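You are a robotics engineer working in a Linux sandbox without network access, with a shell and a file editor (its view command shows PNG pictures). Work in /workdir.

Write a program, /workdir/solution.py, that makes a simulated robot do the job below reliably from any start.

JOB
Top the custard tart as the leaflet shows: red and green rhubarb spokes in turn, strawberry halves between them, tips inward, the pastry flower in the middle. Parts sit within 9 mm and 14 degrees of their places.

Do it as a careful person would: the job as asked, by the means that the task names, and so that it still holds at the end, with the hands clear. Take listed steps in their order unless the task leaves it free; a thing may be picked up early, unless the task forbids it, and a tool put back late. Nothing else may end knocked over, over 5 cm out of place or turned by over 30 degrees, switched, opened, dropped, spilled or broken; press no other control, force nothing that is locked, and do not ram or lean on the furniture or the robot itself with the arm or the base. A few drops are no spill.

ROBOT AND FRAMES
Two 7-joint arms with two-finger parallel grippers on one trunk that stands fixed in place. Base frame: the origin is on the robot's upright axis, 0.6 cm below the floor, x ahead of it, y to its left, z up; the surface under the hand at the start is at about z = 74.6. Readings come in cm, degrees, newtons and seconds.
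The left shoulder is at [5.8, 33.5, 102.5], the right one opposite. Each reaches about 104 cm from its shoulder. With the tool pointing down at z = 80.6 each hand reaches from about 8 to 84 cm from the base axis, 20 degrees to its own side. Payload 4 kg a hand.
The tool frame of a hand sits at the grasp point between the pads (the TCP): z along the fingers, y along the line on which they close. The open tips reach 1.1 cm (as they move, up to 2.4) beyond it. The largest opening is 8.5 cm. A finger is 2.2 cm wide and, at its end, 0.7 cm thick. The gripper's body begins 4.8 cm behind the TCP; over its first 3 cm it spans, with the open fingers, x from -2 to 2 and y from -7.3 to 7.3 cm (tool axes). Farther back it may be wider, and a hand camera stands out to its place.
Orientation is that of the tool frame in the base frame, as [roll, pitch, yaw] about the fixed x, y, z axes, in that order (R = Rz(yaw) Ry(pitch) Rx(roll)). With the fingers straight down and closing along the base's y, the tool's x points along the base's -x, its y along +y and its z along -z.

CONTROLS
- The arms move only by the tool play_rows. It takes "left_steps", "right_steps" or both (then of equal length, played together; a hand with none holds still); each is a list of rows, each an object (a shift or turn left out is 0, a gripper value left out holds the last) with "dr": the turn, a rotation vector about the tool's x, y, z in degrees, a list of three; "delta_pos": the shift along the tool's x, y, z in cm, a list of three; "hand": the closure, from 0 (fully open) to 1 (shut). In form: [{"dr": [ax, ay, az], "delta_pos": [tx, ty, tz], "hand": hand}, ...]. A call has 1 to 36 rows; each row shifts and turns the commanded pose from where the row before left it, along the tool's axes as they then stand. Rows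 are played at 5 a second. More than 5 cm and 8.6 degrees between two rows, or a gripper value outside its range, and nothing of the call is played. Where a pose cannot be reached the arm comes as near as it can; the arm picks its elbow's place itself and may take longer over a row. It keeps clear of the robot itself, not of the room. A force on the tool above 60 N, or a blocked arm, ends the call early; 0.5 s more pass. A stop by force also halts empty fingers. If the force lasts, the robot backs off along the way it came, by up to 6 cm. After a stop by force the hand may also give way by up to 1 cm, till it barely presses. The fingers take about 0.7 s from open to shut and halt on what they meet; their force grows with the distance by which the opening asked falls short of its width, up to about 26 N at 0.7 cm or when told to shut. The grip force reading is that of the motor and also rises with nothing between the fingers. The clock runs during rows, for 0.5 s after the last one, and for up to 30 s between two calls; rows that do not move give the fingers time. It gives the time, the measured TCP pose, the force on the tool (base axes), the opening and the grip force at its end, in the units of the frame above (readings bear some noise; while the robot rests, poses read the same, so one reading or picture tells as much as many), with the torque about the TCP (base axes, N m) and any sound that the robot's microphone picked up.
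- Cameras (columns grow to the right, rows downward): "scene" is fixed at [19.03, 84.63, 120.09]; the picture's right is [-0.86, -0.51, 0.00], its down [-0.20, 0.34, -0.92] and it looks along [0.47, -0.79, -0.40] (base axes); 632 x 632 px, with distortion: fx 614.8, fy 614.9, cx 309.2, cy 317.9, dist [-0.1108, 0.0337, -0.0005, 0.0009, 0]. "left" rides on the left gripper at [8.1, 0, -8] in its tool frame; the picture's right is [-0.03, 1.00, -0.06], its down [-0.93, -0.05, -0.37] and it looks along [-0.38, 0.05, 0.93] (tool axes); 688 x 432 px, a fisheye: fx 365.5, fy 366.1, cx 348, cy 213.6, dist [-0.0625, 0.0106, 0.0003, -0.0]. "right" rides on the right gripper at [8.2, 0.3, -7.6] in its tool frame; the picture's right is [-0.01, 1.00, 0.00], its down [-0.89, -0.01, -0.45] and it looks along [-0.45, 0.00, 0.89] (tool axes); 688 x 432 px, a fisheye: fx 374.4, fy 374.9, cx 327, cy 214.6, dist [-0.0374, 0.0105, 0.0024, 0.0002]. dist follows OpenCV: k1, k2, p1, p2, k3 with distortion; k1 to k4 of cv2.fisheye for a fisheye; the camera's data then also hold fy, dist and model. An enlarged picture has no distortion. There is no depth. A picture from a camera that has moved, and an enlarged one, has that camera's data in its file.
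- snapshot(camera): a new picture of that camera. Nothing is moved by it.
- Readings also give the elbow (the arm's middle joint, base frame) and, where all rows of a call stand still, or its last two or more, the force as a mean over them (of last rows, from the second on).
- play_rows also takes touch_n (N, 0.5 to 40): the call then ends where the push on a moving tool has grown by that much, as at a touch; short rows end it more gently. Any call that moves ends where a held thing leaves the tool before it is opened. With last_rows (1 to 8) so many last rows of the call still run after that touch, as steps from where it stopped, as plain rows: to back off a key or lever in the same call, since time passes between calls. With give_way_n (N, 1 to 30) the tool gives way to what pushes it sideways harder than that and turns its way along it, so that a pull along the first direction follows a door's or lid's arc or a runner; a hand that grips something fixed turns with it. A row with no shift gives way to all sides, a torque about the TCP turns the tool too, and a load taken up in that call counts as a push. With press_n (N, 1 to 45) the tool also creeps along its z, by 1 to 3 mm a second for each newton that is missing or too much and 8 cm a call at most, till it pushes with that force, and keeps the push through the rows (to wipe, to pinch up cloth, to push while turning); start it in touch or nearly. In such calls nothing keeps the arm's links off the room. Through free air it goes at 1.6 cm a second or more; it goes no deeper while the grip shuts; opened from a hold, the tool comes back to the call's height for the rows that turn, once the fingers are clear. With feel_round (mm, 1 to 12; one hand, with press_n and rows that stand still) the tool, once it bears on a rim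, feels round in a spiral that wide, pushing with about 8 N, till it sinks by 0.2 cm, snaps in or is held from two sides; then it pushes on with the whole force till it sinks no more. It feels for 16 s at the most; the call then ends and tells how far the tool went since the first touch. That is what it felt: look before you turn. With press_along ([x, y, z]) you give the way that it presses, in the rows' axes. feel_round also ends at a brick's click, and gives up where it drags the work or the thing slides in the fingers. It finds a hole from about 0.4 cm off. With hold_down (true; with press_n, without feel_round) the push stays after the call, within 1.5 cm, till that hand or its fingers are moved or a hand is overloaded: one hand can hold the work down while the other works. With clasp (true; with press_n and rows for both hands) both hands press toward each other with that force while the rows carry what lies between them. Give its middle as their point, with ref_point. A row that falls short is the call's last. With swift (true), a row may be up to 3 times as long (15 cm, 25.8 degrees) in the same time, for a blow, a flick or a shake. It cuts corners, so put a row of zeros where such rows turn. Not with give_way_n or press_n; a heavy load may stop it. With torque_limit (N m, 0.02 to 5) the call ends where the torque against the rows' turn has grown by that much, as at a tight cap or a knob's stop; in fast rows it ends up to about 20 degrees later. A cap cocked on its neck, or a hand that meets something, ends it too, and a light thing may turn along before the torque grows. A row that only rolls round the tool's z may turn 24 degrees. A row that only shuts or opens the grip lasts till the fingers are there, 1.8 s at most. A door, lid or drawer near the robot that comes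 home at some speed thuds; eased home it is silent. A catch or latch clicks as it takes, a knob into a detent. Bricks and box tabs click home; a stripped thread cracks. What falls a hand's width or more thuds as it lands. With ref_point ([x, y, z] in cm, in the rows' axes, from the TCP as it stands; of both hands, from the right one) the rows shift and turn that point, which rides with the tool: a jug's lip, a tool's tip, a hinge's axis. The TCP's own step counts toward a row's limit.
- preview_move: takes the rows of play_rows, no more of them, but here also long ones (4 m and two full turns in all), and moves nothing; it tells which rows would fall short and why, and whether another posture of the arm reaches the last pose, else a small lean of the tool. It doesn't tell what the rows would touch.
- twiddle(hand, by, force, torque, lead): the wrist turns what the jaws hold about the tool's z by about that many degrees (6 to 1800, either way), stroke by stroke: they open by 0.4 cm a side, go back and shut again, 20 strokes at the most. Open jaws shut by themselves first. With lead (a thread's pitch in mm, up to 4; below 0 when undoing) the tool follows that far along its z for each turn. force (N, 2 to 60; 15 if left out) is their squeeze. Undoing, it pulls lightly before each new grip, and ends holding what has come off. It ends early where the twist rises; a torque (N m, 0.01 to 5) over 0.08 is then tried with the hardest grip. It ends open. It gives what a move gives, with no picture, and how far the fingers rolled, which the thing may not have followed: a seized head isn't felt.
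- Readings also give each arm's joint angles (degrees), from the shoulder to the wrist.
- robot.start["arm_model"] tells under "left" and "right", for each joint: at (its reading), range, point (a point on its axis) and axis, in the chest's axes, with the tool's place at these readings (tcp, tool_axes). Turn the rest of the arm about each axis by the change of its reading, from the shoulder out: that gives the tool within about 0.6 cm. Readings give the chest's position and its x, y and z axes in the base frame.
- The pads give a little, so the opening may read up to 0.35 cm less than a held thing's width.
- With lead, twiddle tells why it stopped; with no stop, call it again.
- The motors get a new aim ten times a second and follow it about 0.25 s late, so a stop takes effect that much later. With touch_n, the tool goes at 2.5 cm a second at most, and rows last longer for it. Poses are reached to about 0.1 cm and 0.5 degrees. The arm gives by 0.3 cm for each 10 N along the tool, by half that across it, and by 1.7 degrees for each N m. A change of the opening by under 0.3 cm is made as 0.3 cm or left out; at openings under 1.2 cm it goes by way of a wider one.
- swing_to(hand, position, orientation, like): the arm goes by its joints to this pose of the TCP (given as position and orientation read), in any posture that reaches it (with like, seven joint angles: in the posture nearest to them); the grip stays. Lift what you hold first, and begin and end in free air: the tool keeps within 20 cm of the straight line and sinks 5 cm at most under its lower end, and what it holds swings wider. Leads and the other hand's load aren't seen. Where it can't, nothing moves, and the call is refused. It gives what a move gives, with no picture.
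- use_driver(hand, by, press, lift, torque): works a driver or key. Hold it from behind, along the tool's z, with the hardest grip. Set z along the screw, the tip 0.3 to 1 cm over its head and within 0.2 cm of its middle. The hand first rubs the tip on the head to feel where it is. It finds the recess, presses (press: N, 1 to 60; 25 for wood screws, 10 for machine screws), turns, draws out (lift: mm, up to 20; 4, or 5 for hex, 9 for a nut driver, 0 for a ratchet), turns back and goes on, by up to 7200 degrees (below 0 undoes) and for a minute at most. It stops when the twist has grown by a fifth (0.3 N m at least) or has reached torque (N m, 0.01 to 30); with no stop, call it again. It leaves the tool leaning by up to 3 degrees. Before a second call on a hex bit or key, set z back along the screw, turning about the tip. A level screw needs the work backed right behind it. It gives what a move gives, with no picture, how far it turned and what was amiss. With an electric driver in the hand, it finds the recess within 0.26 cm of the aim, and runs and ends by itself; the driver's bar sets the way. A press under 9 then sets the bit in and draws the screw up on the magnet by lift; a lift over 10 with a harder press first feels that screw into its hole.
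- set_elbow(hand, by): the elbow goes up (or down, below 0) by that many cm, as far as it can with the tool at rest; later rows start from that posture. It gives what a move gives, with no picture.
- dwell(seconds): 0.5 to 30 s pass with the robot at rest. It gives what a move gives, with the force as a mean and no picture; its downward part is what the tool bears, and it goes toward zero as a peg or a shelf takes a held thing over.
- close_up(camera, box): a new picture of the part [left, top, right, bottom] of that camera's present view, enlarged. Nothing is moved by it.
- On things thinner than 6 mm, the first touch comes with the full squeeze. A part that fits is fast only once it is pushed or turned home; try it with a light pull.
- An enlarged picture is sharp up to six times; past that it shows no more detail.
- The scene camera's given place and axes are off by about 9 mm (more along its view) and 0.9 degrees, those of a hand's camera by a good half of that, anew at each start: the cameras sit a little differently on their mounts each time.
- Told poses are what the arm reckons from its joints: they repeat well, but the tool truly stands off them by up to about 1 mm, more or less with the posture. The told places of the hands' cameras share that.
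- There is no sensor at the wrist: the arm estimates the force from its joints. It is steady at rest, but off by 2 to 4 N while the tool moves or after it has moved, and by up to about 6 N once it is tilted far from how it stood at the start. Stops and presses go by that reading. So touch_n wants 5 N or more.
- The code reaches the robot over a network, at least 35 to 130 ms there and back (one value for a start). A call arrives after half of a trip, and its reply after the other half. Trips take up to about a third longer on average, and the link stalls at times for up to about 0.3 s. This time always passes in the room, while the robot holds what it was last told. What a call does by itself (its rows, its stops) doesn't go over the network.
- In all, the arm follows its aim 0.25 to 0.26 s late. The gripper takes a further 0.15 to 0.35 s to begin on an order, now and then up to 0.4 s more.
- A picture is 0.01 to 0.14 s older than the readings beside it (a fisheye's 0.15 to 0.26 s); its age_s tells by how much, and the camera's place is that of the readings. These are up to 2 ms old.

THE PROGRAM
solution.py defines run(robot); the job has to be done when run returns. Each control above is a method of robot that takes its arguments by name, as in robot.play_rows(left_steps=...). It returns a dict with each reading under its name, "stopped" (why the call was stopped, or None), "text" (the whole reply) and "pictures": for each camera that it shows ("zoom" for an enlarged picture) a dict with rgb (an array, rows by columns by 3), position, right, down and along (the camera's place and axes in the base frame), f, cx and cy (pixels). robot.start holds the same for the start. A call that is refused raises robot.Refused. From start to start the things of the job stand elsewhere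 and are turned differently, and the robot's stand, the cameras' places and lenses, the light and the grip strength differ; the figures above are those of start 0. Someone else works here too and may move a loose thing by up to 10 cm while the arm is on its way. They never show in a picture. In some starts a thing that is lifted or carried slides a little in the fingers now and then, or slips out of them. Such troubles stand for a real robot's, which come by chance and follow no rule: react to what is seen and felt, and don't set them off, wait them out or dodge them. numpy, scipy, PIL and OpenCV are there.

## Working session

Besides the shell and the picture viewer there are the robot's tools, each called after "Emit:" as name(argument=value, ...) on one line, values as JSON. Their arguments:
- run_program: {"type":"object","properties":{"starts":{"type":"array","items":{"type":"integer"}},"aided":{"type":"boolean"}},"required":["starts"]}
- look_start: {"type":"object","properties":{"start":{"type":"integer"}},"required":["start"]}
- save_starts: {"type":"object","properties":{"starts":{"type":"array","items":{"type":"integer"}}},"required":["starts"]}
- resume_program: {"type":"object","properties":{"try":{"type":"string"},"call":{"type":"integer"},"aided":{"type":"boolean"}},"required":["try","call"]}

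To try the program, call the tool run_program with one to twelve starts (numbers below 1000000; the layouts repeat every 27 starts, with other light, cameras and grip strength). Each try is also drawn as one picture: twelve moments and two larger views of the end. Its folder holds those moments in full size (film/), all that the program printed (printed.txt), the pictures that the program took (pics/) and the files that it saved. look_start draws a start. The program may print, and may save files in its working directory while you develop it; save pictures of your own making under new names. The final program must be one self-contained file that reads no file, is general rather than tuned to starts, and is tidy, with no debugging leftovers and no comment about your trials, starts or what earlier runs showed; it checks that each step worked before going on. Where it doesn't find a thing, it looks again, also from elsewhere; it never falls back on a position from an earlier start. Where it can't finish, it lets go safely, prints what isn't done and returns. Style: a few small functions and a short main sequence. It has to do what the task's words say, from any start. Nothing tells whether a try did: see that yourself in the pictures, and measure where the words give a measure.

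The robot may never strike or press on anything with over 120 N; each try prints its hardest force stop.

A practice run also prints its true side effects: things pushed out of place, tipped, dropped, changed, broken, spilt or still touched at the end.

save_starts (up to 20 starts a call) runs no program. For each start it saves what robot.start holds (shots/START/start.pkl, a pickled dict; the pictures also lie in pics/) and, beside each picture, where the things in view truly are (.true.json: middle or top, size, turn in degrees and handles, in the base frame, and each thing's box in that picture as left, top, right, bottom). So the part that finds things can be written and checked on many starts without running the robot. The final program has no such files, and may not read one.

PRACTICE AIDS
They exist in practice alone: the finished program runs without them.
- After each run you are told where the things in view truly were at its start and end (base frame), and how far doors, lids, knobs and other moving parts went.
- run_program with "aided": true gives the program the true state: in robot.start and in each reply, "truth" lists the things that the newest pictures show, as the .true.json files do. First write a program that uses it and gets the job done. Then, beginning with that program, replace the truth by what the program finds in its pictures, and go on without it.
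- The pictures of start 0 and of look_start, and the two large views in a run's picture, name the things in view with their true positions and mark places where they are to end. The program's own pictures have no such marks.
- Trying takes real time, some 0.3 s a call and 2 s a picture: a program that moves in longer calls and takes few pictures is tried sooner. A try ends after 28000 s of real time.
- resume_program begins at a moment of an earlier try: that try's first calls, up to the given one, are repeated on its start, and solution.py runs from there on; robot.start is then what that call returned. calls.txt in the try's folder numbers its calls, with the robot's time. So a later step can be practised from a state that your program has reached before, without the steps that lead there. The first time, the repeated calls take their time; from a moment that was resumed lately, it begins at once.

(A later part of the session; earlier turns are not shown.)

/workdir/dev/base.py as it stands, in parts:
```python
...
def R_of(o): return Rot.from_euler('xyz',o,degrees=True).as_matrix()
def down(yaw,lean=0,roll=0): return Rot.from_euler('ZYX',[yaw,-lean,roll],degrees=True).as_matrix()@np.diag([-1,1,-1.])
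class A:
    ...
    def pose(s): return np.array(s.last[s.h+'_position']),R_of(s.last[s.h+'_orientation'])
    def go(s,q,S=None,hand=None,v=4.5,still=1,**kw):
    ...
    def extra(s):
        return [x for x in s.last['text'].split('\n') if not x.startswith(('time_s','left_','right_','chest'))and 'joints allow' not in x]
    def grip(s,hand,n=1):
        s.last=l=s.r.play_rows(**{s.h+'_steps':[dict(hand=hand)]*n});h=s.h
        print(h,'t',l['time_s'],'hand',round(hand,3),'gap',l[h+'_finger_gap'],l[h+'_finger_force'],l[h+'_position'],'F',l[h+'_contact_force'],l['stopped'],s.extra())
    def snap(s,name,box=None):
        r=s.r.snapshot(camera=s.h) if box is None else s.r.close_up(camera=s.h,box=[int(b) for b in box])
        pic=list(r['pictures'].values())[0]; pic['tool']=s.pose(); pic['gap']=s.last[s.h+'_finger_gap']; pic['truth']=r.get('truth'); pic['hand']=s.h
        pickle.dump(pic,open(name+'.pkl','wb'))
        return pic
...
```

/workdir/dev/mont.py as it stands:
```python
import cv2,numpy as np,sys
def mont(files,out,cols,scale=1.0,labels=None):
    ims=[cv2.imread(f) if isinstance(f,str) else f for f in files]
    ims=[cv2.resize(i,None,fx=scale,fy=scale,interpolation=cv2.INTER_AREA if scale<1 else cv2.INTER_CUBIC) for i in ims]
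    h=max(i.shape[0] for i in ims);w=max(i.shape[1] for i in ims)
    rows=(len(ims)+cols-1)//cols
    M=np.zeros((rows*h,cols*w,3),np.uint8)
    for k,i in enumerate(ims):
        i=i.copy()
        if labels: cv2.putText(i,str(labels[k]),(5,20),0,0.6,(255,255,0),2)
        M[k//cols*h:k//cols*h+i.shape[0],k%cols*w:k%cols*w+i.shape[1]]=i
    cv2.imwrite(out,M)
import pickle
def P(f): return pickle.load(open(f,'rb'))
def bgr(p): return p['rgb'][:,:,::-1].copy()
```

View /workdir/dev/m1.png

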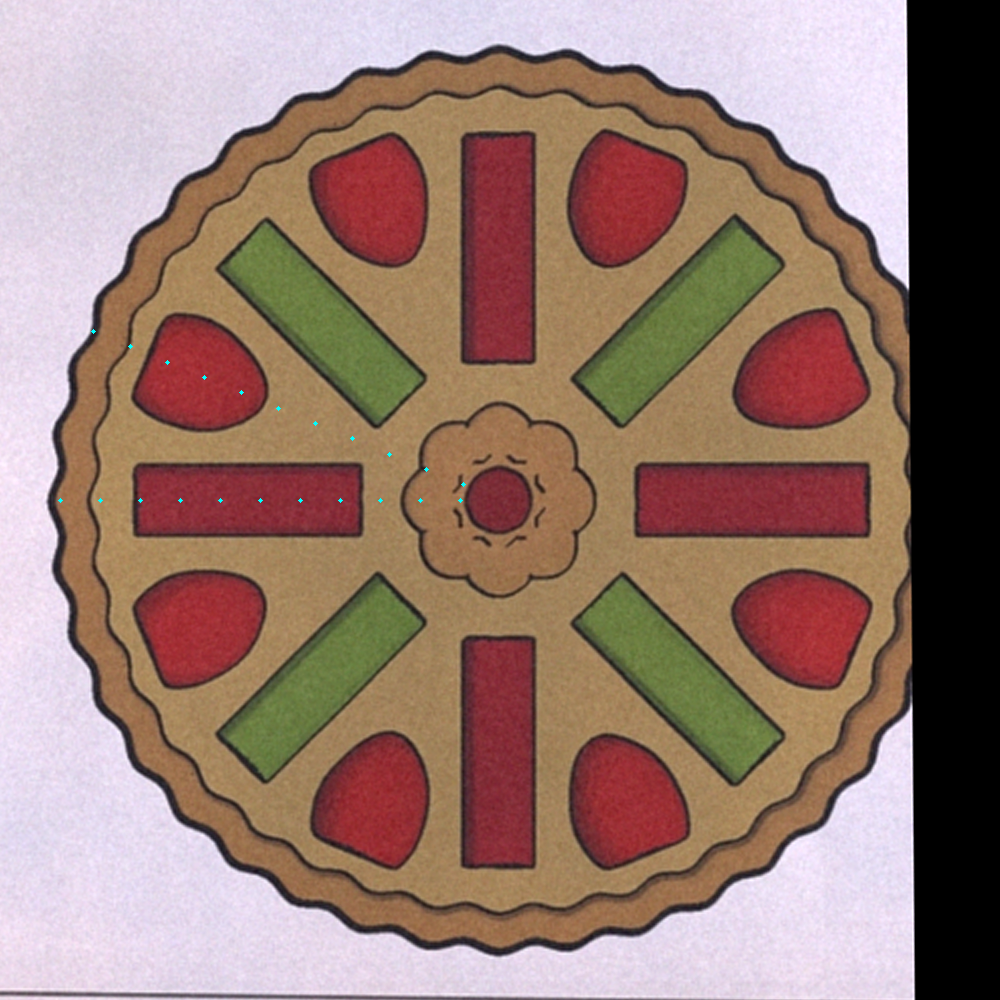

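```bash
cd /workdir; cat > dev/room.py <<'E'
import sys;sys.path.insert(0,'dev')
from mont import *
from base import *
def projs(pic,X):
    d=(X-pic['position'])@np.array([pic['right'],pic['down'],pic['along']]).T
    x=d[...,:2]/d[...,2:];r2=(x**2).sum(-1,keepdims=True);k=pic['dist']
    x=x*(1+k[0]*r2+k[1]*r2**2)
    return x*[pic['f'],pic['fy']]+[pic['cx'],pic['cy']]
import json
def truth(i):
    return json.load(open(f'shots/{i}/pics/000_scene.true.json'))['things']
if __name__=='__main__':
  out=[];S=[0,4,5,7,9,10,13,16,22,26]
  for i in S:
    d=P(f'shots/{i}/start.pkl');z=truth(i)[0]['foot_top_z'][0]
    k=2.6
    xs=120-np.arange(int(110*k))/k;ys=65-np.arange(int(145*k))/k
    X=np.stack([*np.meshgrid(xs,ys,indexing='ij'),np.full((len(xs),len(ys)),z)],-1)
    u=projs(d['pictures']['scene'],X).astype(np.float32)
    W=cv2.remap(bgr(d['pictures']['scene']),u[...,0],u[...,1],cv2.INTER_LINEAR)
    for x in range(20,121,20):
        for y in range(-80,61,20): cv2.circle(W,(int((65-y)*k),int((120-x)*k)),2 if y else 3,(255,0,0) if y else (255,255,0),-1)
    out.append(W)
  mont(out,'dev/m1.png',5,1,S)
E
python3 dev/room.py; python3 -c "
import pickle
for i in range(27):
    d=pickle.load(open(f'shots/{i}/start.pkl','rb'));print(i,d['left_joint angles'],d['right_joint angles'],d['right_elbow'],d['left_orientation'][2],d['right_orientation'][2],d['chest position'][2])
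"
```

```text
0 [-20.9, 31.2, -59.4, 81.0, 26.8, 82.5, 141.8] [-8.5, 32.5, -45.4, 81.8, 23.3, 75.3, 141.7] [27.92, -36.99, 138.19] 180.0 180.0 102.48
1 [-8.7, 11.5, -35.0, 89.3, 6.7, 81.4, 153.2] [0.6, 21.7, -40.8, 81.1, 14.1, 82.4, 138.9] [21.2, -33.49, 141.71] 180.0 -179.9 102.49
2 [3.5, 15.3, -27.5, 85.4, 7.1, 81.0, 148.7] [-21.9, 35.2, -63.4, 84.7, 31.7, 79.4, 137.0] [27.82, -42.7, 137.2] -180.0 179.9 102.47
3 [-9.3, 28.8, -43.8, 77.9, 19.7, 80.8, 145.9] [-25.7, 30.8, -65.7, 78.6, 27.9, 87.8, 142.1] [24.6, -42.99, 138.89] -179.9 179.8 102.45
4 [-25.2, 25.0, -51.6, 88.9, 20.0, 75.9, 151.3] [-28.3, 16.9, -62.6, 89.2, 15.0, 82.9, 144.7] [15.89, -39.31, 142.9] -180.0 179.9 102.49
5 [-45.9, 31.5, -81.3, 88.9, 31.2, 86.4, 143.8] [-8.5, 28.4, -41.8, 79.4, 18.8, 79.2, 146.7] [25.3, -36.59, 139.69] 180.0 179.9 102.49
6 [-39.6, 32.0, -80.4, 81.3, 31.5, 92.4, 142.3] [1.8, 16.8, -32.9, 80.0, 9.0, 85.9, 145.8] [17.81, -33.31, 142.91] 180.0 -180.0 102.47
7 [-14.8, 28.5, -46.3, 85.2, 20.9, 75.2, 146.6] [-23.4, 30.9, -63.3, 78.2, 27.3, 87.0, 142.1] [25.07, -42.2, 138.9] -179.9 179.9 102.47
8 [-3.7, 18.4, -39.3, 87.0, 11.8, 78.8, 143.4] [-33.7, 30.2, -71.3, 82.2, 28.5, 87.5, 143.7] [22.69, -45.3, 139.1] -179.9 180.0 102.49
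9 [138.7, -47.2, 82.1, 90.3, 46.9, 95.5, 125.6] [14.0, 20.8, -24.6, 75.1, 8.5, 85.9, 142.3] [20.41, -29.99, 141.88] -179.9 -180.0 102.49
10 [28.8, 25.9, 54.6, 76.5, -20.8, 87.8, -156.4] [-5.0, 30.7, -42.6, 75.1, 20.5, 81.9, 143.7] [26.99, -35.59, 138.88] -180.0 -179.9 102.47
11 [-38.6, 33.3, -74.6, 91.5, 32.5, 80.4, 140.8] [-13.9, 30.4, -47.1, 86.1, 22.7, 73.4, 144.2] [26.09, -38.71, 138.99] -180.0 -180.0 102.47
12 [-27.0, 42.4, -62.2, 78.3, 37.2, 80.8, 145.6] [-21.8, 33.4, -62.1, 83.0, 29.5, 81.2, 139.3] [26.79, -42.31, 137.91] -179.9 -180.0 102.49
13 [28.5, 23.4, 58.3, 95.2, -20.6, 73.1, -146.2] [21.4, 28.7, -20.7, 84.3, 10.5, 69.0, 136.5] [24.81, -26.2, 139.48] -179.9 -179.9 102.47
14 [-6.6, 18.6, -24.4, 82.8, 7.6, 80.3, 162.1] [15.3, 21.9, -23.4, 78.3, 8.6, 81.6, 141.5] [21.02, -29.5, 141.61] -180.0 -180.0 102.49
15 [-4.7, 16.9, -39.2, 84.9, 10.7, 82.0, 145.3] [-33.3, 31.1, -69.7, 86.4, 29.3, 82.8, 142.6] [23.2, -45.48, 138.81] 179.9 179.9 102.49
16 [-40.3, 45.9, -93.6, 90.7, 45.9, 92.1, 127.3] [9.0, 20.3, -28.9, 79.8, 9.5, 82.4, 142.4] [20.2, -31.42, 142.11] -180.0 180.0 102.49
17 [-20.8, 31.1, -55.9, 86.1, 26.0, 76.7, 142.6] [-16.7, 31.3, -53.4, 82.8, 25.1, 78.5, 142.3] [26.31, -39.91, 138.7] -179.9 -180.0 102.48
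18 [-16.2, 20.9, -57.6, 84.2, 17.6, 84.3, 138.7] [-20.1, 26.3, -48.3, 87.3, 19.9, 75.3, 149.5] [22.81, -40.0, 140.43] 180.0 179.8 102.48
19 [-1.6, 14.8, -33.2, 82.6, 8.1, 85.0, 148.4] [-15.8, 32.1, -54.6, 80.8, 26.0, 80.3, 141.1] [26.9, -39.69, 138.41] -179.9 -179.9 102.5
20 [-32.2, 32.9, -73.5, 82.4, 31.4, 87.5, 140.2] [-10.8, 32.8, -48.1, 83.0, 24.7, 75.2, 141.0] [27.9, -37.9, 138.09] 180.0 -180.0 102.49
21 [-7.9, 29.8, -40.9, 82.8, 19.7, 74.7, 145.6] [-12.2, 29.3, -45.0, 83.8, 21.0, 75.4, 145.6] [25.59, -37.99, 139.41] 180.0 179.9 102.49
22 [-40.5, 32.8, -76.3, 91.1, 32.1, 81.6, 141.5] [-14.1, 32.2, -55.3, 76.3, 26.1, 84.5, 140.7] [27.1, -39.1, 138.38] -179.9 -180.0 102.48
23 [-24.9, 29.9, -56.7, 90.1, 25.7, 74.0, 144.5] [-34.1, 37.3, -78.3, 87.1, 36.7, 85.1, 135.2] [26.2, -47.9, 136.3] -179.9 -180.0 102.47
24 [55.0, 18.8, 70.8, 89.2, -17.8, 84.7, -163.4] [-16.8, 32.4, -53.3, 85.1, 26.4, 75.8, 141.2] [26.89, -40.2, 138.31] 180.0 -180.0 102.48
25 [0.2, 21.3, -39.2, 84.9, 13.6, 78.6, 139.7] [-30.0, 35.3, -70.1, 88.6, 33.6, 79.7, 137.3] [26.21, -45.81, 137.21] -179.9 180.0 102.48
26 [-13.8, 17.5, -29.9, 87.0, 8.8, 77.8, 163.3] [-33.5, 5.8, 8.8, 98.8, -0.9, 75.5, -137.6] [9.31, -35.88, 144.31] 179.9 -180.0 102.47
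```

View /workdir/dev/m1.png

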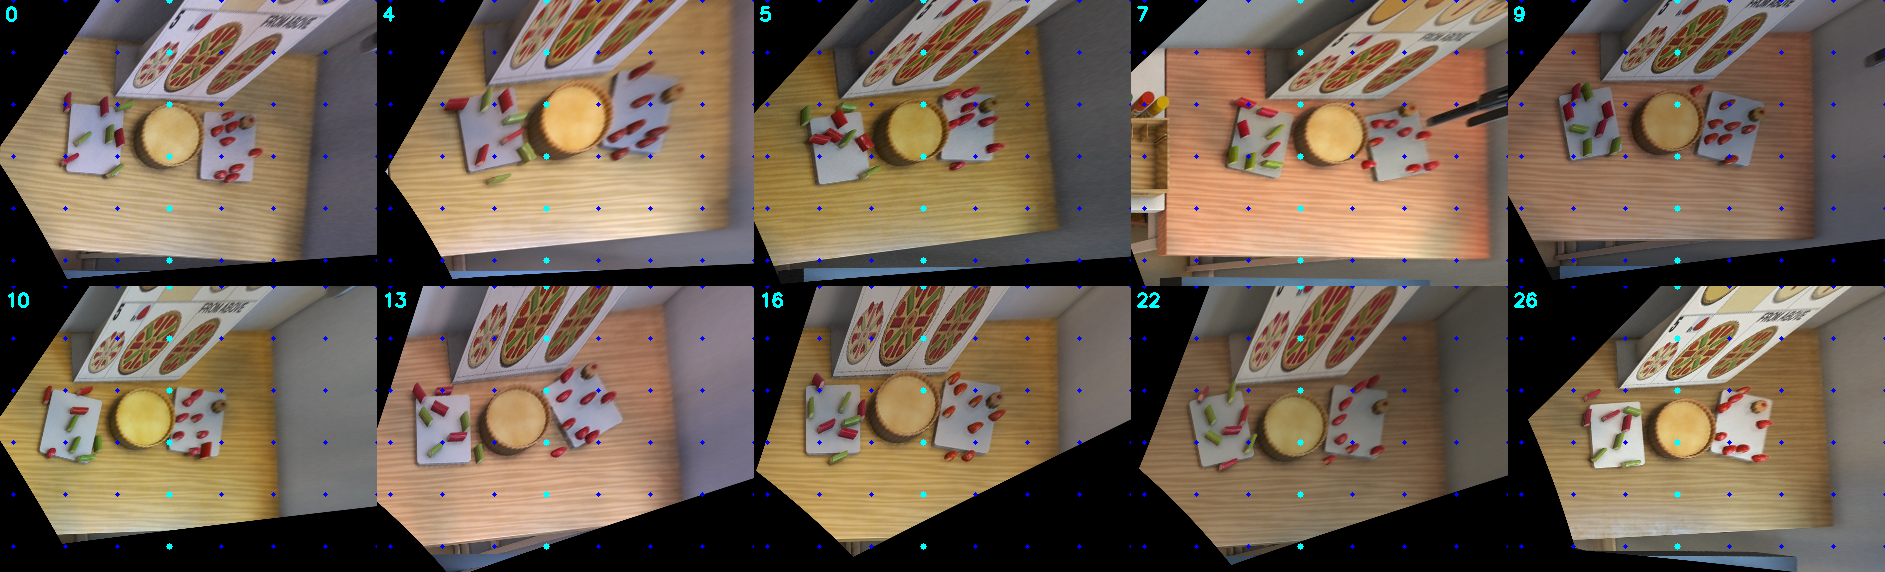

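```bash
cd /workdir; python3 - <<'E'
import sys;sys.path.insert(0,'dev')
from room import *
def ray(pic,u):
    K=np.array([[pic['f'],0,pic['cx']],[0,pic['fy'],pic['cy']],[0,0,1]])
    x=cv2.undistortPoints(np.array([[u]],float),K,pic['dist'])[0,0]
    return x[0]*pic['right']+x[1]*pic['down']+pic['along']
def hit(pic,u,ax,v):
    d=ray(pic,u);return pic['position']+d*(v-pic['position'][ax])/d[ax]
p=P('shots/7/start.pkl')['pictures']['scene']
print(hit(p,(344,61),0,101),hit(p,(447,45),1,-70),hit(p,(0,58),0,101))
p=P('shots/3/start.pkl')['pictures']['scene']
c=hit(p,((1686-1422)/.75,217/.75),2,73);print('corner',c)
print(hit(p,((1686-1422)/.75,35/.75),1,c[1]),hit(p,((1772-1422)/.75,20/.75),1,c[1]), 'sill',hit(p,((1870-1422)/.75,180/.75),1,c[1]+3))
p=P('shots/0/start.pkl')['pictures']['scene']
a=hit(p,(167,361),2,74.6);b=hit(p,(311,288),2,74.6);print('foot',a,b,np.linalg.norm(a-b))
e=(a-b)/np.linalg.norm(a-b)
for u,f in(((86,185),a),((252,153),b)):
    d=ray(p,u);t=(f-p['position'])@e/(d@e);print('top',p['position']+t*d-f)
print('sill',hit(p,(594,185),1,-53))
m=P('shots/0/start.pkl')['arm_model']
for h in m:
    M=m[h];pts=np.array(M['point']);ax=np.array(M['axis']);tcp=np.array(M['tcp']);T=np.array(M['tool_axes'])
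    for j in range(7):
        R=Rot.from_rotvec(-ax[j]*M['at'][j],degrees=True)
        pts[j+1:]=R.apply(pts[j+1:]-pts[j])+pts[j] if j<6 else pts[j+1:];tcp=R.apply(tcp-pts[j])+pts[j];T=R.apply(T)
        if j<6: ax[j+1:]=R.apply(ax[j+1:])
    print(h);print(np.hstack([pts,ax]),tcp,T)
for h in('left','right'):
  O=[]
  for i in range(27):
    d=P(f'shots/{i}/start.pkl');R=R_of(d[h+'_orientation']);q=d['pictures'][h]
    a=R.T@q['along'];O.append([*(R.T@(q['position']-d[h+'_position'])),np.degrees(np.arctan2(-a[0],a[2])),np.degrees(np.arcsin(a[1])),q['cy'],q['f']])
  print(np.min(O,0),np.max(O,0))
E
```

```text
[ 101.   -105.43  138.15] [ 59.08 -70.   142.71] [101.    44.17 140.46]
corner [ 99.86 -61.9   73.  ]
[101.49 -61.9  141.69] [ 68.36 -61.9  142.79] sill [ 33.19 -58.9   94.72]
foot [83.33 20.87 74.6 ] [ 80.19 -19.66  74.6 ] 40.651578394089384
top [15.35 -1.19 26.79]
top [14.9  -1.16 26.68]
sill [ 31.68 -53.    96.06]
left
[[  6.    33.   -12.84   0.     0.    -1.  ]
 [  6.    33.53   0.    -0.     1.     0.  ]
 [  6.    34.18  21.04  -0.    -0.     1.  ]
 [  6.    33.54  42.08  -0.     1.     0.  ]
 [  6.    32.9   62.92  -0.    -0.     1.  ]
 [  6.    32.88  73.52  -0.     1.     0.  ]
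 [  6.01  32.86  90.26  -0.    -0.     1.  ]] [  6.01  32.86 104.47] [[-1. -0. -0.]
 [ 0. -1. -0.]
 [-0. -0.  1.]]
right
[[  6.   -33.   -12.84   0.     0.     1.  ]
 [  6.   -33.54  -0.     0.     1.     0.  ]
 [  6.01 -34.18  21.04   0.    -0.    -1.  ]
 [  6.01 -33.53  42.07   0.     1.     0.  ]
 [  6.   -32.89  62.92   0.    -0.    -1.  ]
 [  6.   -32.88  73.5   -0.     1.    -0.  ]
 [  6.   -32.86  90.25  -0.    -0.    -1.  ]] [  6.   -32.86 104.45] [[-1. -0.  0.]
 [ 0. -1.  0.]
 [ 0.  0.  1.]]
[  7.39  -0.63  -8.34  20.86  -3.93 203.   344.  ] [  8.51   0.66  -7.63  29.48   3.79 228.8  407.8 ]
[  7.49  -0.6   -8.12  20.53  -3.89 203.3  341.7 ] [  8.72   0.62  -7.43  30.03   3.57 227.5  396.2 ]
```

```bash
cd /workdir; cat >> dev/base.py <<'E'
def ik(h,p,R):
    s=1 if h=='left' else -1
    w=p-30.95*R[:,2]-np.array([6,33*s,102.48]);d=np.linalg.norm(w)
    if d>73.3: return None
    az=math.atan2(w[1],w[0]);j4=math.acos((d*d-42.08**2-31.44**2)/(2*42.08*31.44))
    j2=math.acos(w[2]/d)-math.atan2(31.44*math.sin(j4),42.08+31.44*math.cos(j4))
    a,b,c=(Rot.from_euler('ZY',[az,j2+j4]).inv()*Rot.from_matrix(R@np.diag([-1,-1,1]))).as_euler('ZYZ')
    return np.degrees([-s*az,j2,0,j4,s*a,b,s*c])
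def swing(s,q,S):
    q=np.array(q,float);J=ik(s.h,q,S);t=time.time()
    try: s.last=l=s.r.swing_to(hand=s.h,position=q.tolist(),orientation=Rot.from_matrix(S).as_euler('xyz',degrees=True).tolist(),like=J.tolist())
    except s.r.Refused as e: print('REFUSED',e);return
    p,R=s.pose();h=s.h
    print(h,'t',l['time_s'],'SWING',q,'err',p-q,Rot.from_matrix(R.T@S).as_rotvec(degrees=True),'J',l[h+'_joint angles'],'like',J.round(0),'gap',l[h+'_finger_gap'],l[h+'_finger_force'],l['stopped'],s.extra(),'real',round(time.time()-t,1))
A.swing=swing
def H(g): return float(np.clip(1-g/8.5,0,1))
E
cat dev/base.py - > solution.py <<'E'
def run(robot):
    L=A(robot,'left');R=A(robot,'right')
    L.swing([42,30,90],down(90))
    R.swing([42,-15,88],down(-90))
    for g in (1.8,2.8,4,6):
        R.go([42,-15,77.6],down(-90),H(g),still=3)
        R.go([42,-15,76],v=0.1,touch_n=5,still=0)
        R.go(R.pose()[0],still=3)
    R.go([42,-15,85])
    def test(a,c,yaw,w,z,gaps,dest):
        a.swing([*c,z+6],down(yaw))
        a.go([*c,z+2],down(yaw),H(w+1.0),still=3)
        a.go([*c,z],down(yaw),v=1)
        for g in gaps: a.grip(H(g))
        a.go([*c,z+6],v=2)
        a.snap('held%d'%dest[0])
        a.swing([*dest[:2],z+7],down(dest[2]))
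        a.go([*dest[:2],z+2.3],v=2)
        a.go([*dest[:2],z+1.6],v=.3)
        a.grip(H(w+.5))
        a.go([*dest[:2],z+8],v=2)
    test(R,(65-.5*.37,-18.2-.5*.93),68-180,2.8,77.85,[3.0,2.7],(59,-1,-90))
    test(R,(61.1-.5*.94,-29.5+.5*.34),160,2.8,77.85,[3.1,2.8,2.5],(63,-3,-90))
    test(R,(69.9+.5,-20.1),177,2.8,77.85,[2.9,2.6,2.3,2.0,0],(67,-3,-90))
    R.swing([42,-20,88],down(-90))
    test(L,(64.6,35.7),128,1.8,77.95,[2.0,1.7],(60,8,90))
    test(L,(57.2,40.3),119,1.8,77.95,[2.1,1.8,1.5,1.2,0],(65,9,90))
    L.snap('end')
E
```

```text
(no output)
```

Emit:
run_program(starts=[0], aided=true)

```text
start 0: the program ran to its end; ended at 144 s after 84 calls; force stops 0; side effects: tart berry2 broken; picture: runs/005_start0/film.png
truly, at the start (base frame, cm): custard tart middle [65.7, 4.0, 75.9], turned -106.0 degrees; red rhubarb stick middle [57.2, 40.3, 76.1], turned 119.0 degrees; green rhubarb stick middle [64.6, 35.7, 76.1], turned -52.0 degrees; red rhubarb stick middle [76.4, 27.8, 76.1], turned -175.0 degrees; green rhubarb stick middle [53.2, 23.4, 76.1], turned -51.0 degrees; red rhubarb stick middle [65.3, 21.9, 76.1], turned 10.0 degrees; green rhubarb stick middle [66.4, 25.6, 76.1], turned 177.0 degrees; red rhubarb stick middle [78.7, 40.7, 75.3], turned 176.0 degrees; green rhubarb stick middle [76.9, 20.4, 76.1], turned -72.0 degrees; strawberry half middle [51.2, -20.5, 76.2], turned 134.0 degrees; strawberry half middle [54.8, -22.0, 76.2], turned 123.0 degrees; strawberry half middle [69.9, -20.1, 76.2], turned 177.0 degrees; strawberry half middle [68.3, -14.7, 76.2], turned -177.0 degrees; strawberry half middle [65.0, -18.2, 76.2], turned 68.0 degrees; strawberry half middle [61.1, -29.5, 76.2], turned -20.0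 degrees; strawberry half middle [74.5, -18.9, 76.2], turned -70.0 degrees
truly, at the end (base frame, cm): custard tart middle [65.7, 4.0, 75.9], turned -106.0 degrees; red rhubarb stick middle [64.9, 9.0, 77.3], turned 89.0 degrees; green rhubarb stick middle [59.8, 8.0, 77.3], turned -87.0 degrees; red rhubarb stick middle [76.4, 27.8, 76.1], turned -175.0 degrees; green rhubarb stick middle [53.2, 23.4, 76.1], turned -51.0 degrees; red rhubarb stick middle [65.3, 21.9, 76.1], turned 10.0 degrees; green rhubarb stick middle [66.4, 25.6, 76.1], turned 177.0 degrees; red rhubarb stick middle [78.7, 40.7, 75.3], turned 176.0 degrees; green rhubarb stick middle [76.9, 20.4, 76.1], turned -72.0 degrees; strawberry half middle [51.2, -20.5, 76.2], turned 134.0 degrees; strawberry half middle [54.8, -22.0, 76.2], turned 123.0 degrees; strawberry half middle [67.1, -3.4, 77.4], turned -90.0 degrees; strawberry half middle [68.3, -14.7, 76.2], turned -177.0 degrees; strawberry half middle [59.0, -0.5, 77.4], turned 89.0 degrees; strawberry half middle [63.0, -2.5, 77.4], turned 94.0 degrees; strawberry half middle [74.5, -18.9, 76.2], turned -70.0 degrees
 0.1] J [25.0, 48.7, 0.3, 68.6, -0.2, 62.7, 65.2] like [25. 49.  0. 69.  0. 63. 65.] gap 1.75 0.3 None [] real 2.1
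left t 119.8 to [60.    8.   80.25] err [-0.01  0.1   0.07] [0. 0. 0.] J [24.7, 52.0, 0.0, 71.1, 0.1, 56.9, 65.2] F [-0.2, 1.0, -0.7] gap 1.75 0.2 None []
left t 121.2 to [60.    8.   79.55] err [ 0.03  0.03 -0.08] [0. 0. 0.] J [24.7, 52.7, 0.0, 71.3, 0.1, 56.0, 65.1] F [0.2, 1.7, -0.9] gap 1.75 0.3 None []
left t 122.4 hand 0.729 gap 2.27 0.1 [60.01, 8.01, 79.55] F [0.1, 1.5, -0.5] None []
left t 124.0 to [60.    8.   85.95] err [-0.02  0.02 -0.06] [0. 0. 0.] J [24.5, 48.0, -0.5, 68.1, 0.4, 64.0, 64.9] F [0.3, 0.8, -1.3] gap 2.27 0.0 None []
left t 126.3 SWING [57.2  40.3  83.95] err [-0.01  0.01  0.02] [ 0.  -0.3 -0.3] J [-9.1, 40.3, -1.1, 88.5, 0.6, 51.1, 69.1] like [-8. 40.  0. 88.  0. 51. 69.] gap 2.27 0.1 None [] real 1.3
left t 127.7 to [57.2  40.3  79.95] err [-0.01 -0.04 -0.04] [0.  0.3 0.2] J [-8.5, 44.0, -0.7, 90.1, 1.1, 46.1, 68.0] F [0.0, 0.7, 0.1] gap 2.76 0.1 None []
left t 128.9 to [57.2  40.3  77.95] err [0.   0.08 0.03] [ 0.1 -0.2  0.2] J [-9.2, 45.9, -1.2, 90.8, 0.9, 43.4, 68.5] F [0.4, 0.9, 0.3] gap 2.76 0.1 None []
left t 129.9 hand 0.753 gap 2.06 0.0 [57.19, 40.37, 77.99] F [0.4, 0.9, 0.2] None []
left t 131.2 hand 0.788 gap 1.75 0.3 [57.19, 40.37, 77.98] F [0.4, 0.8, 0.2] None []
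left t 132.4 hand 0.824 gap 1.68 7.5 [57.19, 40.37, 77.99] F [0.4, 0.8, 0.3] None []
left t 133.4 hand 0.859 gap 1.65 13.5 [57.19, 40.37, 77.99] F [0.5, 0.8, 0.2] None []
left t 134.4 hand 1.0 gap 1.44 25.4 [57.19, 40.37, 78.0] F [0.4, 0.8, 0.3] None []
left t 135.8 to [57.2  40.3  83.95] err [ 0.01 -0.04 -0.04] [-0.   0.1  0. ] J [-9.3, 40.4, -1.6, 88.4, 1.1, 51.3, 68.2] F [-0.6, 1.0, -0.3] gap 1.44 25.7 None []
left t 138.3 SWING [65.    9.   84.95] err [-0.04  0.    0.03] [-0.   0.1 -0.1] J [22.0, 54.5, -0.2, 56.0, 0.3, 69.6, 67.9] like [22. 54.  0. 56.  0. 69. 68.] gap 1.44 25.9 None [] real 2.3
left t 139.8 to [65.    9.   80.25] err [ 0.05 -0.03 -0.06] [0. 0. 0.] J [21.9, 57.7, -0.5, 58.5, 0.5, 63.9, 67.7] F [-0.6, 0.1, 0.1] gap 1.44 25.7 None []
left t 141.2 to [65.    9.   79.55] err [-0.01  0.02  0.03] [0. 0. 0.] J [21.9, 58.0, -0.5, 59.0, 0.6, 63.1, 67.7] F [-0.6, -0.2, 0.1] gap 1.44 26.2 None []
left t 142.2 hand 0.729 gap 2.31 0.1 [64.99, 9.02, 79.58] F [-0.6, -0.2, 0.2] None []
left t 143.9 to [65.    9.   85.95] err [-0.05  0.05  0.04] [0. 0. 0.] J [21.7, 53.9, -0.9, 55.4, 0.9, 70.8, 67.6] F [-0.1, -0.2, -0.6] gap 2.31 0.0 None []
```

```bash
cd /workdir; d=$(ls -d runs/* | tail -1); sed -E 's/ +/ /g; s/None \[\]//' $d/printed.txt | awk '/SWING/{print;next}{sub(/ J \[[^]]*\]/,"");print}' | cut -c1-260
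```

```text
left t 3.6 SWING [42. 30. 90.] err [-0.02 -0.05 0.03] [-0.2 -0. -0.2] J [4.3, 18.1, -0.5, 115.0, 0.3, 46.7, 85.2] like [ 5. 18. 0. 115. 0. 47. 85.] gap 8.5 0.0  real 1.8
right t 8.4 SWING [ 42. -15. 88.] err [ 0.01 0.04 -0.03] [-0. -0.1 0.1] J [25.1, 24.8, -1.7, 109.1, 0.8, 46.1, 62.9] like [ 27. 25. 0. 109. -0. 46. 63.] gap 8.5 0.0  real 2.3
right t 10.2 to [ 42. -15. 77.6] err [ 0. -0.09 0. ] [ 0.2 0. -0. ] F [-0.7, -0.5, -0.3] gap 1.85 0.1 
right t 12.7 to [ 42. -15. 76.] err [-0.05 -0.03 1.02] [-0.1 0. 0. ] F [-1.3, -0.3, 1.6] gap 1.85 0.1 stopped in row 10 (right hand): the force on the tool changed by as much as was asked; the commanded pose now lies on the row's line, as far along as the tool
right t 14.1 to [ 41.95 -15.03 77.02] err [0.02 0.01 0. ] [ 0.1 -0. -0. ] F [-1.0, 0.0, 0.9] gap 1.85 0.1 
right t 15.5 to [ 42. -15. 77.6] err [0.03 0.01 0.02] [-0.3 0.3 -0. ] F [-0.8, 1.2, -0.8] gap 2.76 0.1 
right t 17.9 to [ 42. -15. 76.] err [0.07 0.02 1. ] [0. 0. 0.] F [0.1, 0.8, 0.9] gap 2.76 0.1 stopped in row 9 (right hand): the force on the tool changed by as much as was asked; the commanded pose now lies on the row's line, as far along as the tool got ["st
right t 19.3 to [ 42.07 -14.98 77. ] err [0. 0. 0.] [0. 0. 0.] F [0.1, 0.7, 1.0] gap 2.76 0.2 
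right t 20.7 to [ 42. -15. 77.6] err [-0.01 0. -0.01] [ 0.2 0. -0. ] F [0.6, 1.0, -0.2] gap 4.03 0.1 
right t 23.1 to [ 42. -15. 76.] err [-0.03 0. 0.85] [-0.1 0. 0. ] F [0.6, 0.0, 2.1] gap 4.03 0.1 stopped in row 9 (right hand): the force on the tool changed by as much as was asked; the commanded pose now lies on the row's line, as far along as the tool got [
right t 24.5 to [ 41.97 -15. 76.85] err [0. 0.01 0. ] [ 0.1 -0. -0. ] F [0.5, 0.1, 1.8] gap 4.03 0.1 
right t 26.0 to [ 42. -15. 77.6] err [-0.02 -0.02 0. ] [-0.1 -0.4 0. ] F [0.5, -0.2, -0.2] gap 6.05 0.1 
right t 29.7 to [ 42. -15. 76.] err [0.03 0. 0.5 ] [0. 0. 0.] F [1.0, 0.8, 0.8] gap 6.05 0.0 stopped in row 16 (right hand): the force on the tool changed by as much as was asked; the commanded pose now lies on the row's line, as far along as the tool got ["st
right t 31.1 to [ 42.03 -15. 76.5 ] err [0.01 0.01 0. ] [0. 0. 0.] F [1.2, 0.6, 0.7] gap 6.09 0.0 
right t 32.3 to [ 42. -15. 85.] err [-0.04 0.05 0. ] [0. 0. 0.] F [0.6, 0.7, -0.9] gap 6.05 0.1 
right t 35.1 SWING [ 64.81 -18.66 83.85] err [ 0.03 -0.05 0. ] [ 0. -0. 0.] J [13.4, 50.8, -0.3, 66.4, 0.3, 62.9, 54.3] like [14. 51. 0. 66. -0. 63. 54.] gap 6.05 0.1  real 1.6
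right t 36.5 to [ 64.81 -18.66 79.85] err [-0.02 0.07 -0.02] [ 0. -0. 0.] F [0.9, 0.1, 0.1] gap 3.85 0.1 
right t 37.7 to [ 64.81 -18.66 77.85] err [ 0. -0.03 0. ] [ 0. -0. 0.] F [0.8, 0.8, 1.0] gap 3.85 0.1 
right t 38.9 hand 0.647 gap 2.97 0.0 [64.81, -18.69, 77.85] F [0.8, 0.8, 1.0] 
right t 40.2 hand 0.682 gap 2.73 0.5 [64.82, -18.69, 77.86] F [0.9, 0.8, 1.0] 
right t 41.6 to [ 64.81 -18.66 83.85] err [0.06 0.02 0. ] [0. 0. 0.] F [1.5, 0.7, -0.3] gap 2.73 1.3 
right t 43.3 SWING [59. -1. 84.85] err [-0.01 0.03 -0.06] [ 0.1 0.2 -0.2] J [31.3, 52.0, 0.3, 61.6, 0.0, 66.4, 58.6] like [31. 52. 0. 62. -0. 66. 59.] gap 2.73 1.0  real 1.6
right t 44.7 to [59. -1. 80.15] err [-0.03 0.02 0.02] [-0.1 -0.1 -0.1] F [0.0, 1.2, 1.5] gap 2.73 1.6 
right t 46.9 to [59. -1. 79.45] err [ 0.07 -0.04 0.1 ] [-0.1 0.1 -0. ] F [-1.4, 2.0, 6.2] gap 2.73 1.0 
right t 48.5 hand 0.612 gap 3.29 0.1 [59.05, -1.08, 79.57] F [-0.9, 1.7, 3.1] 
right t 50.1 to [59. -1. 85.85] err [-0.05 0.01 -0.15] [ 0.1 -0.1 0. ] F [0.0, 0.6, -0.4] gap 3.29 0.2 
right t 55.2 SWING [ 60.63 -29.33 83.85] err [-0.03 0.05 -0.08] [-0.2 0.1 -0.1] J [3.9, 43.7, 0.5, 81.7, -0.6, 54.6, -23.3] like [ 4. 44. 0. 82. -0. 55. -24.] gap 3.29 0.0  real 2.6
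right t 57.3 to [ 60.63 -29.33 79.85] err [ 0.02 -0.03 0.13] [0.1 0.1 0. ] F [-0.6, 1.9, -1.2] gap 3.74 0.0 
right t 58.8 to [ 60.63 -29.33 77.85] err [ 0. -0.06 -0.01] [0.1 0.1 0. ] F [-0.4, 2.6, 1.5] gap 3.74 0.0 
right t 60.0 hand 0.635 gap 3.04 0.1 [60.64, -29.38, 77.85] F [-0.3, 2.5, 1.7] 
right t 61.3 hand 0.671 gap 2.76 0.0 [60.63, -29.38, 77.85] F [-0.2, 2.4, 1.4] 
right t 62.6 hand 0.706 gap 2.59 2.8 [60.64, -29.38, 77.85] F [-0.4, 2.6, 1.6] 
right t 64.2 to [ 60.63 -29.33 83.85] err [ 0.03 0.03 -0.05] [0. 0. 0.] F [-0.6, 1.6, -0.9] gap 2.59 3.3 
right t 69.4 SWING [63. -3. 84.85] err [ 0.04 -0.02 0.01] [-0.2 -0. -0.1] J [27.1, 55.9, -1.3, 53.3, 1.1, 71.0, 61.7] like [28. 56. 0. 54. -0. 71. 62.] gap 2.59 2.8  real 5.0
right t 70.8 to [63. -3. 80.15] err [ 0.04 0.01 -0.02] [ 0. -0. -0.1] F [0.9, 1.1, 1.9] gap 2.59 3.2 
right t 72.2 to [63. -3. 79.45] err [-0.05 0. -0.02] [0. 0. 0.] F [0.5, 1.5, 2.1] gap 2.59 2.9 
right t 73.2 hand 0.612 gap 3.29 0.1 [62.95, -3.0, 79.45] F [0.5, 1.4, 2.4] 
right t 74.8 to [63. -3. 85.85] err [ 0.02 0.01 -0.01] [0. 0. 0.] F [-0.4, 0.4, -0.1] gap 3.29 0.1 
right t 79.4 SWING [ 70.4 -20.1 83.85] err [ 0.02 -0.01 -0.02] [-0. -0.1 0.1] J [11.5, 58.3, 0.8, 49.9, -0.7, 71.8, -13.7] like [ 11. 58. 0. 50. 0. 72. -14.] gap 3.29 0.0  real 2.6
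right t 80.8 to [ 70.4 -20.1 79.85] err [-0.03 0.05 0.07] [-0. -0.1 0.2] F [1.1, 0.7, 0.2] gap 3.81 0.0 
right t 82.2 to [ 70.4 -20.1 77.85] err [-0.02 -0.02 -0.05] [ 0. -0.1 -0.3] F [0.4, 1.2, 1.5] gap 3.81 0.1 
right t 83.4 hand 0.659 gap 2.87 0.0 [70.38, -20.12, 77.81] F [0.3, 1.1, 1.4] 
right t 84.7 hand 0.694 gap 2.69 1.5 [70.38, -20.12, 77.81] F [0.5, 1.2, 1.6] 
right t 86.4 hand 0.729 gap 2.52 4.9 [70.38, -20.12, 77.81] F [0.4, 1.1, 1.5] 
right t 87.6 hand 0.765 gap 2.31 8.9 [70.38, -20.12, 77.82] F [0.1, 1.1, 1.6] 
right t 89.7 hand 1.0 gap 1.5 19.4 [70.39, -20.08, 77.85] F [0.1, 1.1, 2.0] 
right t 91.3 to [ 70.4 -20.1 83.85] err [ 0.02 -0.12 0. ] [0. 0. 0.] F [0.2, 3.4, 0.5] gap 1.47 18.7 
right t 96.2 SWING [67. -3. 84.85] err [ 0.02 0.01 -0.09] [-0.2 0.1 -0.2] J [25.6, 62.4, -1.5, 39.0, 1.4, 78.7, 63.2] like [26. 62. 0. 40. -0. 78. 64.] gap 1.47 19.1  real 4.9
right t 97.6 to [67. -3. 80.15] err [ 0.01 -0.02 0.06] [0.1 0. 0. ] F [0.5, 0.6, 1.0] gap 1.47 18.7 
right t 99.0 to [67. -3. 79.45] err [ 0.01 0. -0.03] [0. 0. 0.] F [0.3, 1.2, 0.9] gap 1.47 18.9 
right t 100.4 hand 0.612 gap 3.29 0.0 [67.01, -3.0, 79.44] F [0.3, 0.9, 0.7] 
right t 102.1 to [67. -3. 85.85] err [-0.03 0.03 0.01] [0. 0. 0.] F [0.3, 1.3, 0.6] gap 3.29 0.1 
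right t 106.1 SWING [ 42. -20. 88.] err [0.03 0.02 0.03] [ 0.1 0. -0.2] J [18.2, 22.7, -1.9, 112.7, 1.1, 44.6, 69.1] like [ 20. 23. 0. 113. -0. 45. 70.] gap 3.29 0.0  real 2.4
left t 108.8 SWING [64.6 35.7 83.95] err [ 0. -0.02 -0.05] [0.2 0.2 0. ] J [-3.0, 48.5, -0.6, 71.2, 0.5, 60.6, 54.4] like [-3. 48. 0. 72. 0. 60. 55.] gap 8.5 0.1  real 1.7
left t 110.7 to [64.6 35.7 79.95] err [0.05 0. 0.07] [-0.2 -0.2 -0.1] F [0.3, 1.3, -0.4] gap 2.83 0.0 
left t 112.1 to [64.6 35.7 77.95] err [-0.03 0.03 -0.09] [-0.2 -0.1 -0.1] F [0.4, 0.4, -0.2] gap 2.83 0.1 
left t 113.3 hand 0.765 gap 2.03 0.0 [64.56, 35.77, 77.96] F [-0.3, 0.4, 0.0] 
left t 114.6 hand 0.8 gap 1.75 1.1 [64.55, 35.75, 77.94] F [0.0, 0.5, -0.5] 
left t 116.2 to [64.6 35.7 83.95] err [ 0.06 -0.04 -0.02] [0. 0. 0.] F [0.3, 1.0, -0.3] gap 1.75 0.0 
left t 118.4 SWING [60. 8. 84.95] err [-0.01 -0.11 -0.05] [0. 0.1 0.1] J [25.0, 48.7, 0.3, 68.6, -0.2, 62.7, 65.2] like [25. 49. 0. 69. 0. 63. 65.] gap 1.75 0.3  real 2.1
left t 119.8 to [60. 8. 80.25] err [-0.01 0.1 0.07] [0. 0. 0.] F [-0.2, 1.0, -0.7] gap 1.75 0.2 
left t 121.2 to [60. 8. 79.55] err [ 0.03 0.03 -0.08] [0. 0. 0.] F [0.2, 1.7, -0.9] gap 1.75 0.3 
left t 122.4 hand 0.729 gap 2.27 0.1 [60.01, 8.01, 79.55] F [0.1, 1.5, -0.5] 
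left t 124.0 to [60. 8. 85.95] err [-0.02 0.02 -0.06] [0. 0. 0.] F [0.3, 0.8, -1.3] gap 2.27 0.0 
left t 126.3 SWING [57.2 40.3 83.95] err [-0.01 0.01 0.02] [ 0. -0.3 -0.3] J [-9.1, 40.3, -1.1, 88.5, 0.6, 51.1, 69.1] like [-8. 40. 0. 88. 0. 51. 69.] gap 2.27 0.1  real 1.3
left t 127.7 to [57.2 40.3 79.95] err [-0.01 -0.04 -0.04] [0. 0.3 0.2] F [0.0, 0.7, 0.1] gap 2.76 0.1 
left t 128.9 to [57.2 40.3 77.95] err [0. 0.08 0.03] [ 0.1 -0.2 0.2] F [0.4, 0.9, 0.3] gap 2.76 0.1 
left t 129.9 hand 0.753 gap 2.06 0.0 [57.19, 40.37, 77.99] F [0.4, 0.9, 0.2] 
left t 131.2 hand 0.788 gap 1.75 0.3 [57.19, 40.37, 77.98] F [0.4, 0.8, 0.2] 
left t 132.4 hand 0.824 gap 1.68 7.5 [57.19, 40.37, 77.99] F [0.4, 0.8, 0.3] 
left t 133.4 hand 0.859 gap 1.65 13.5 [57.19, 40.37, 77.99] F [0.5, 0.8, 0.2] 
left t 134.4 hand 1.0 gap 1.44 25.4 [57.19, 40.37, 78.0] F [0.4, 0.8, 0.3] 
left t 135.8 to [57.2 40.3 83.95] err [ 0.01 -0.04 -0.04] [-0. 0.1 0. ] F [-0.6, 1.0, -0.3] gap 1.44 25.7 
left t 138.3 SWING [65. 9. 84.95] err [-0.04 0. 0.03] [-0. 0.1 -0.1] J [22.0, 54.5, -0.2, 56.0, 0.3, 69.6, 67.9] like [22. 54. 0. 56. 0. 69. 68.] gap 1.44 25.9  real 2.3
left t 139.8 to [65. 9. 80.25] err [ 0.05 -0.03 -0.06] [0. 0. 0.] F [-0.6, 0.1, 0.1] gap 1.44 25.7 
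left t 141.2 to [65. 9. 79.55] err [-0.01 0.02 0.03] [0. 0. 0.] F [-0.6, -0.2, 0.1] gap 1.44 26.2 
left t 142.2 hand 0.729 gap 2.31 0.1 [64.99, 9.02, 79.58] F [-0.6, -0.2, 0.2] 
left t 143.9 to [65. 9. 85.95] err [-0.05 0.05 0.04] [0. 0. 0.] F [-0.1, -0.2, -0.6] gap 2.31 0.0 
```

```bash
cd /workdir
cat dev/base.py - > solution.py <<'E'
def run(robot):
    import io,contextlib
    with open('log.txt','w') as f, contextlib.redirect_stdout(f): run2(robot)
def run2(robot):
    L=A(robot,'left');R=A(robot,'right')
    for a,s in((L,1),(R,-1)):
        j7=np.clip(robot.start[a.h+'_joint angles'][6],-150,150)
        a.swing([42,33 if s>0 else -28,100],down((0 if s>0 else 8)-180-s*j7))
    for a,s in((L,1),(R,-1)):
        V=[(56,25,35),(62,10,90),(71,24,180),(63,31,270),(60,5,270)]
        for i,(x,y,yaw) in enumerate(V):
            a.swing([x,3+s*y,96],down(s*yaw))
            a.last=robot.dwell(seconds=.5)
            a.snap(f'{a.h}{i}')
        a.swing([40,s*15,82],down(180))
        a.go([40,s*15,78.2],down(180),H(2.8),still=2)
        a.go([40,s*15,74.7],v=0.1,touch_n=5,still=0)
        a.go([40,s*15,88]);a.last=robot.dwell(seconds=.5)
        a.snap(f'{a.h}_fing')
        a.swing([38,33 if s>0 else -28,96],down(180))
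E
```

```text
(no output)
```

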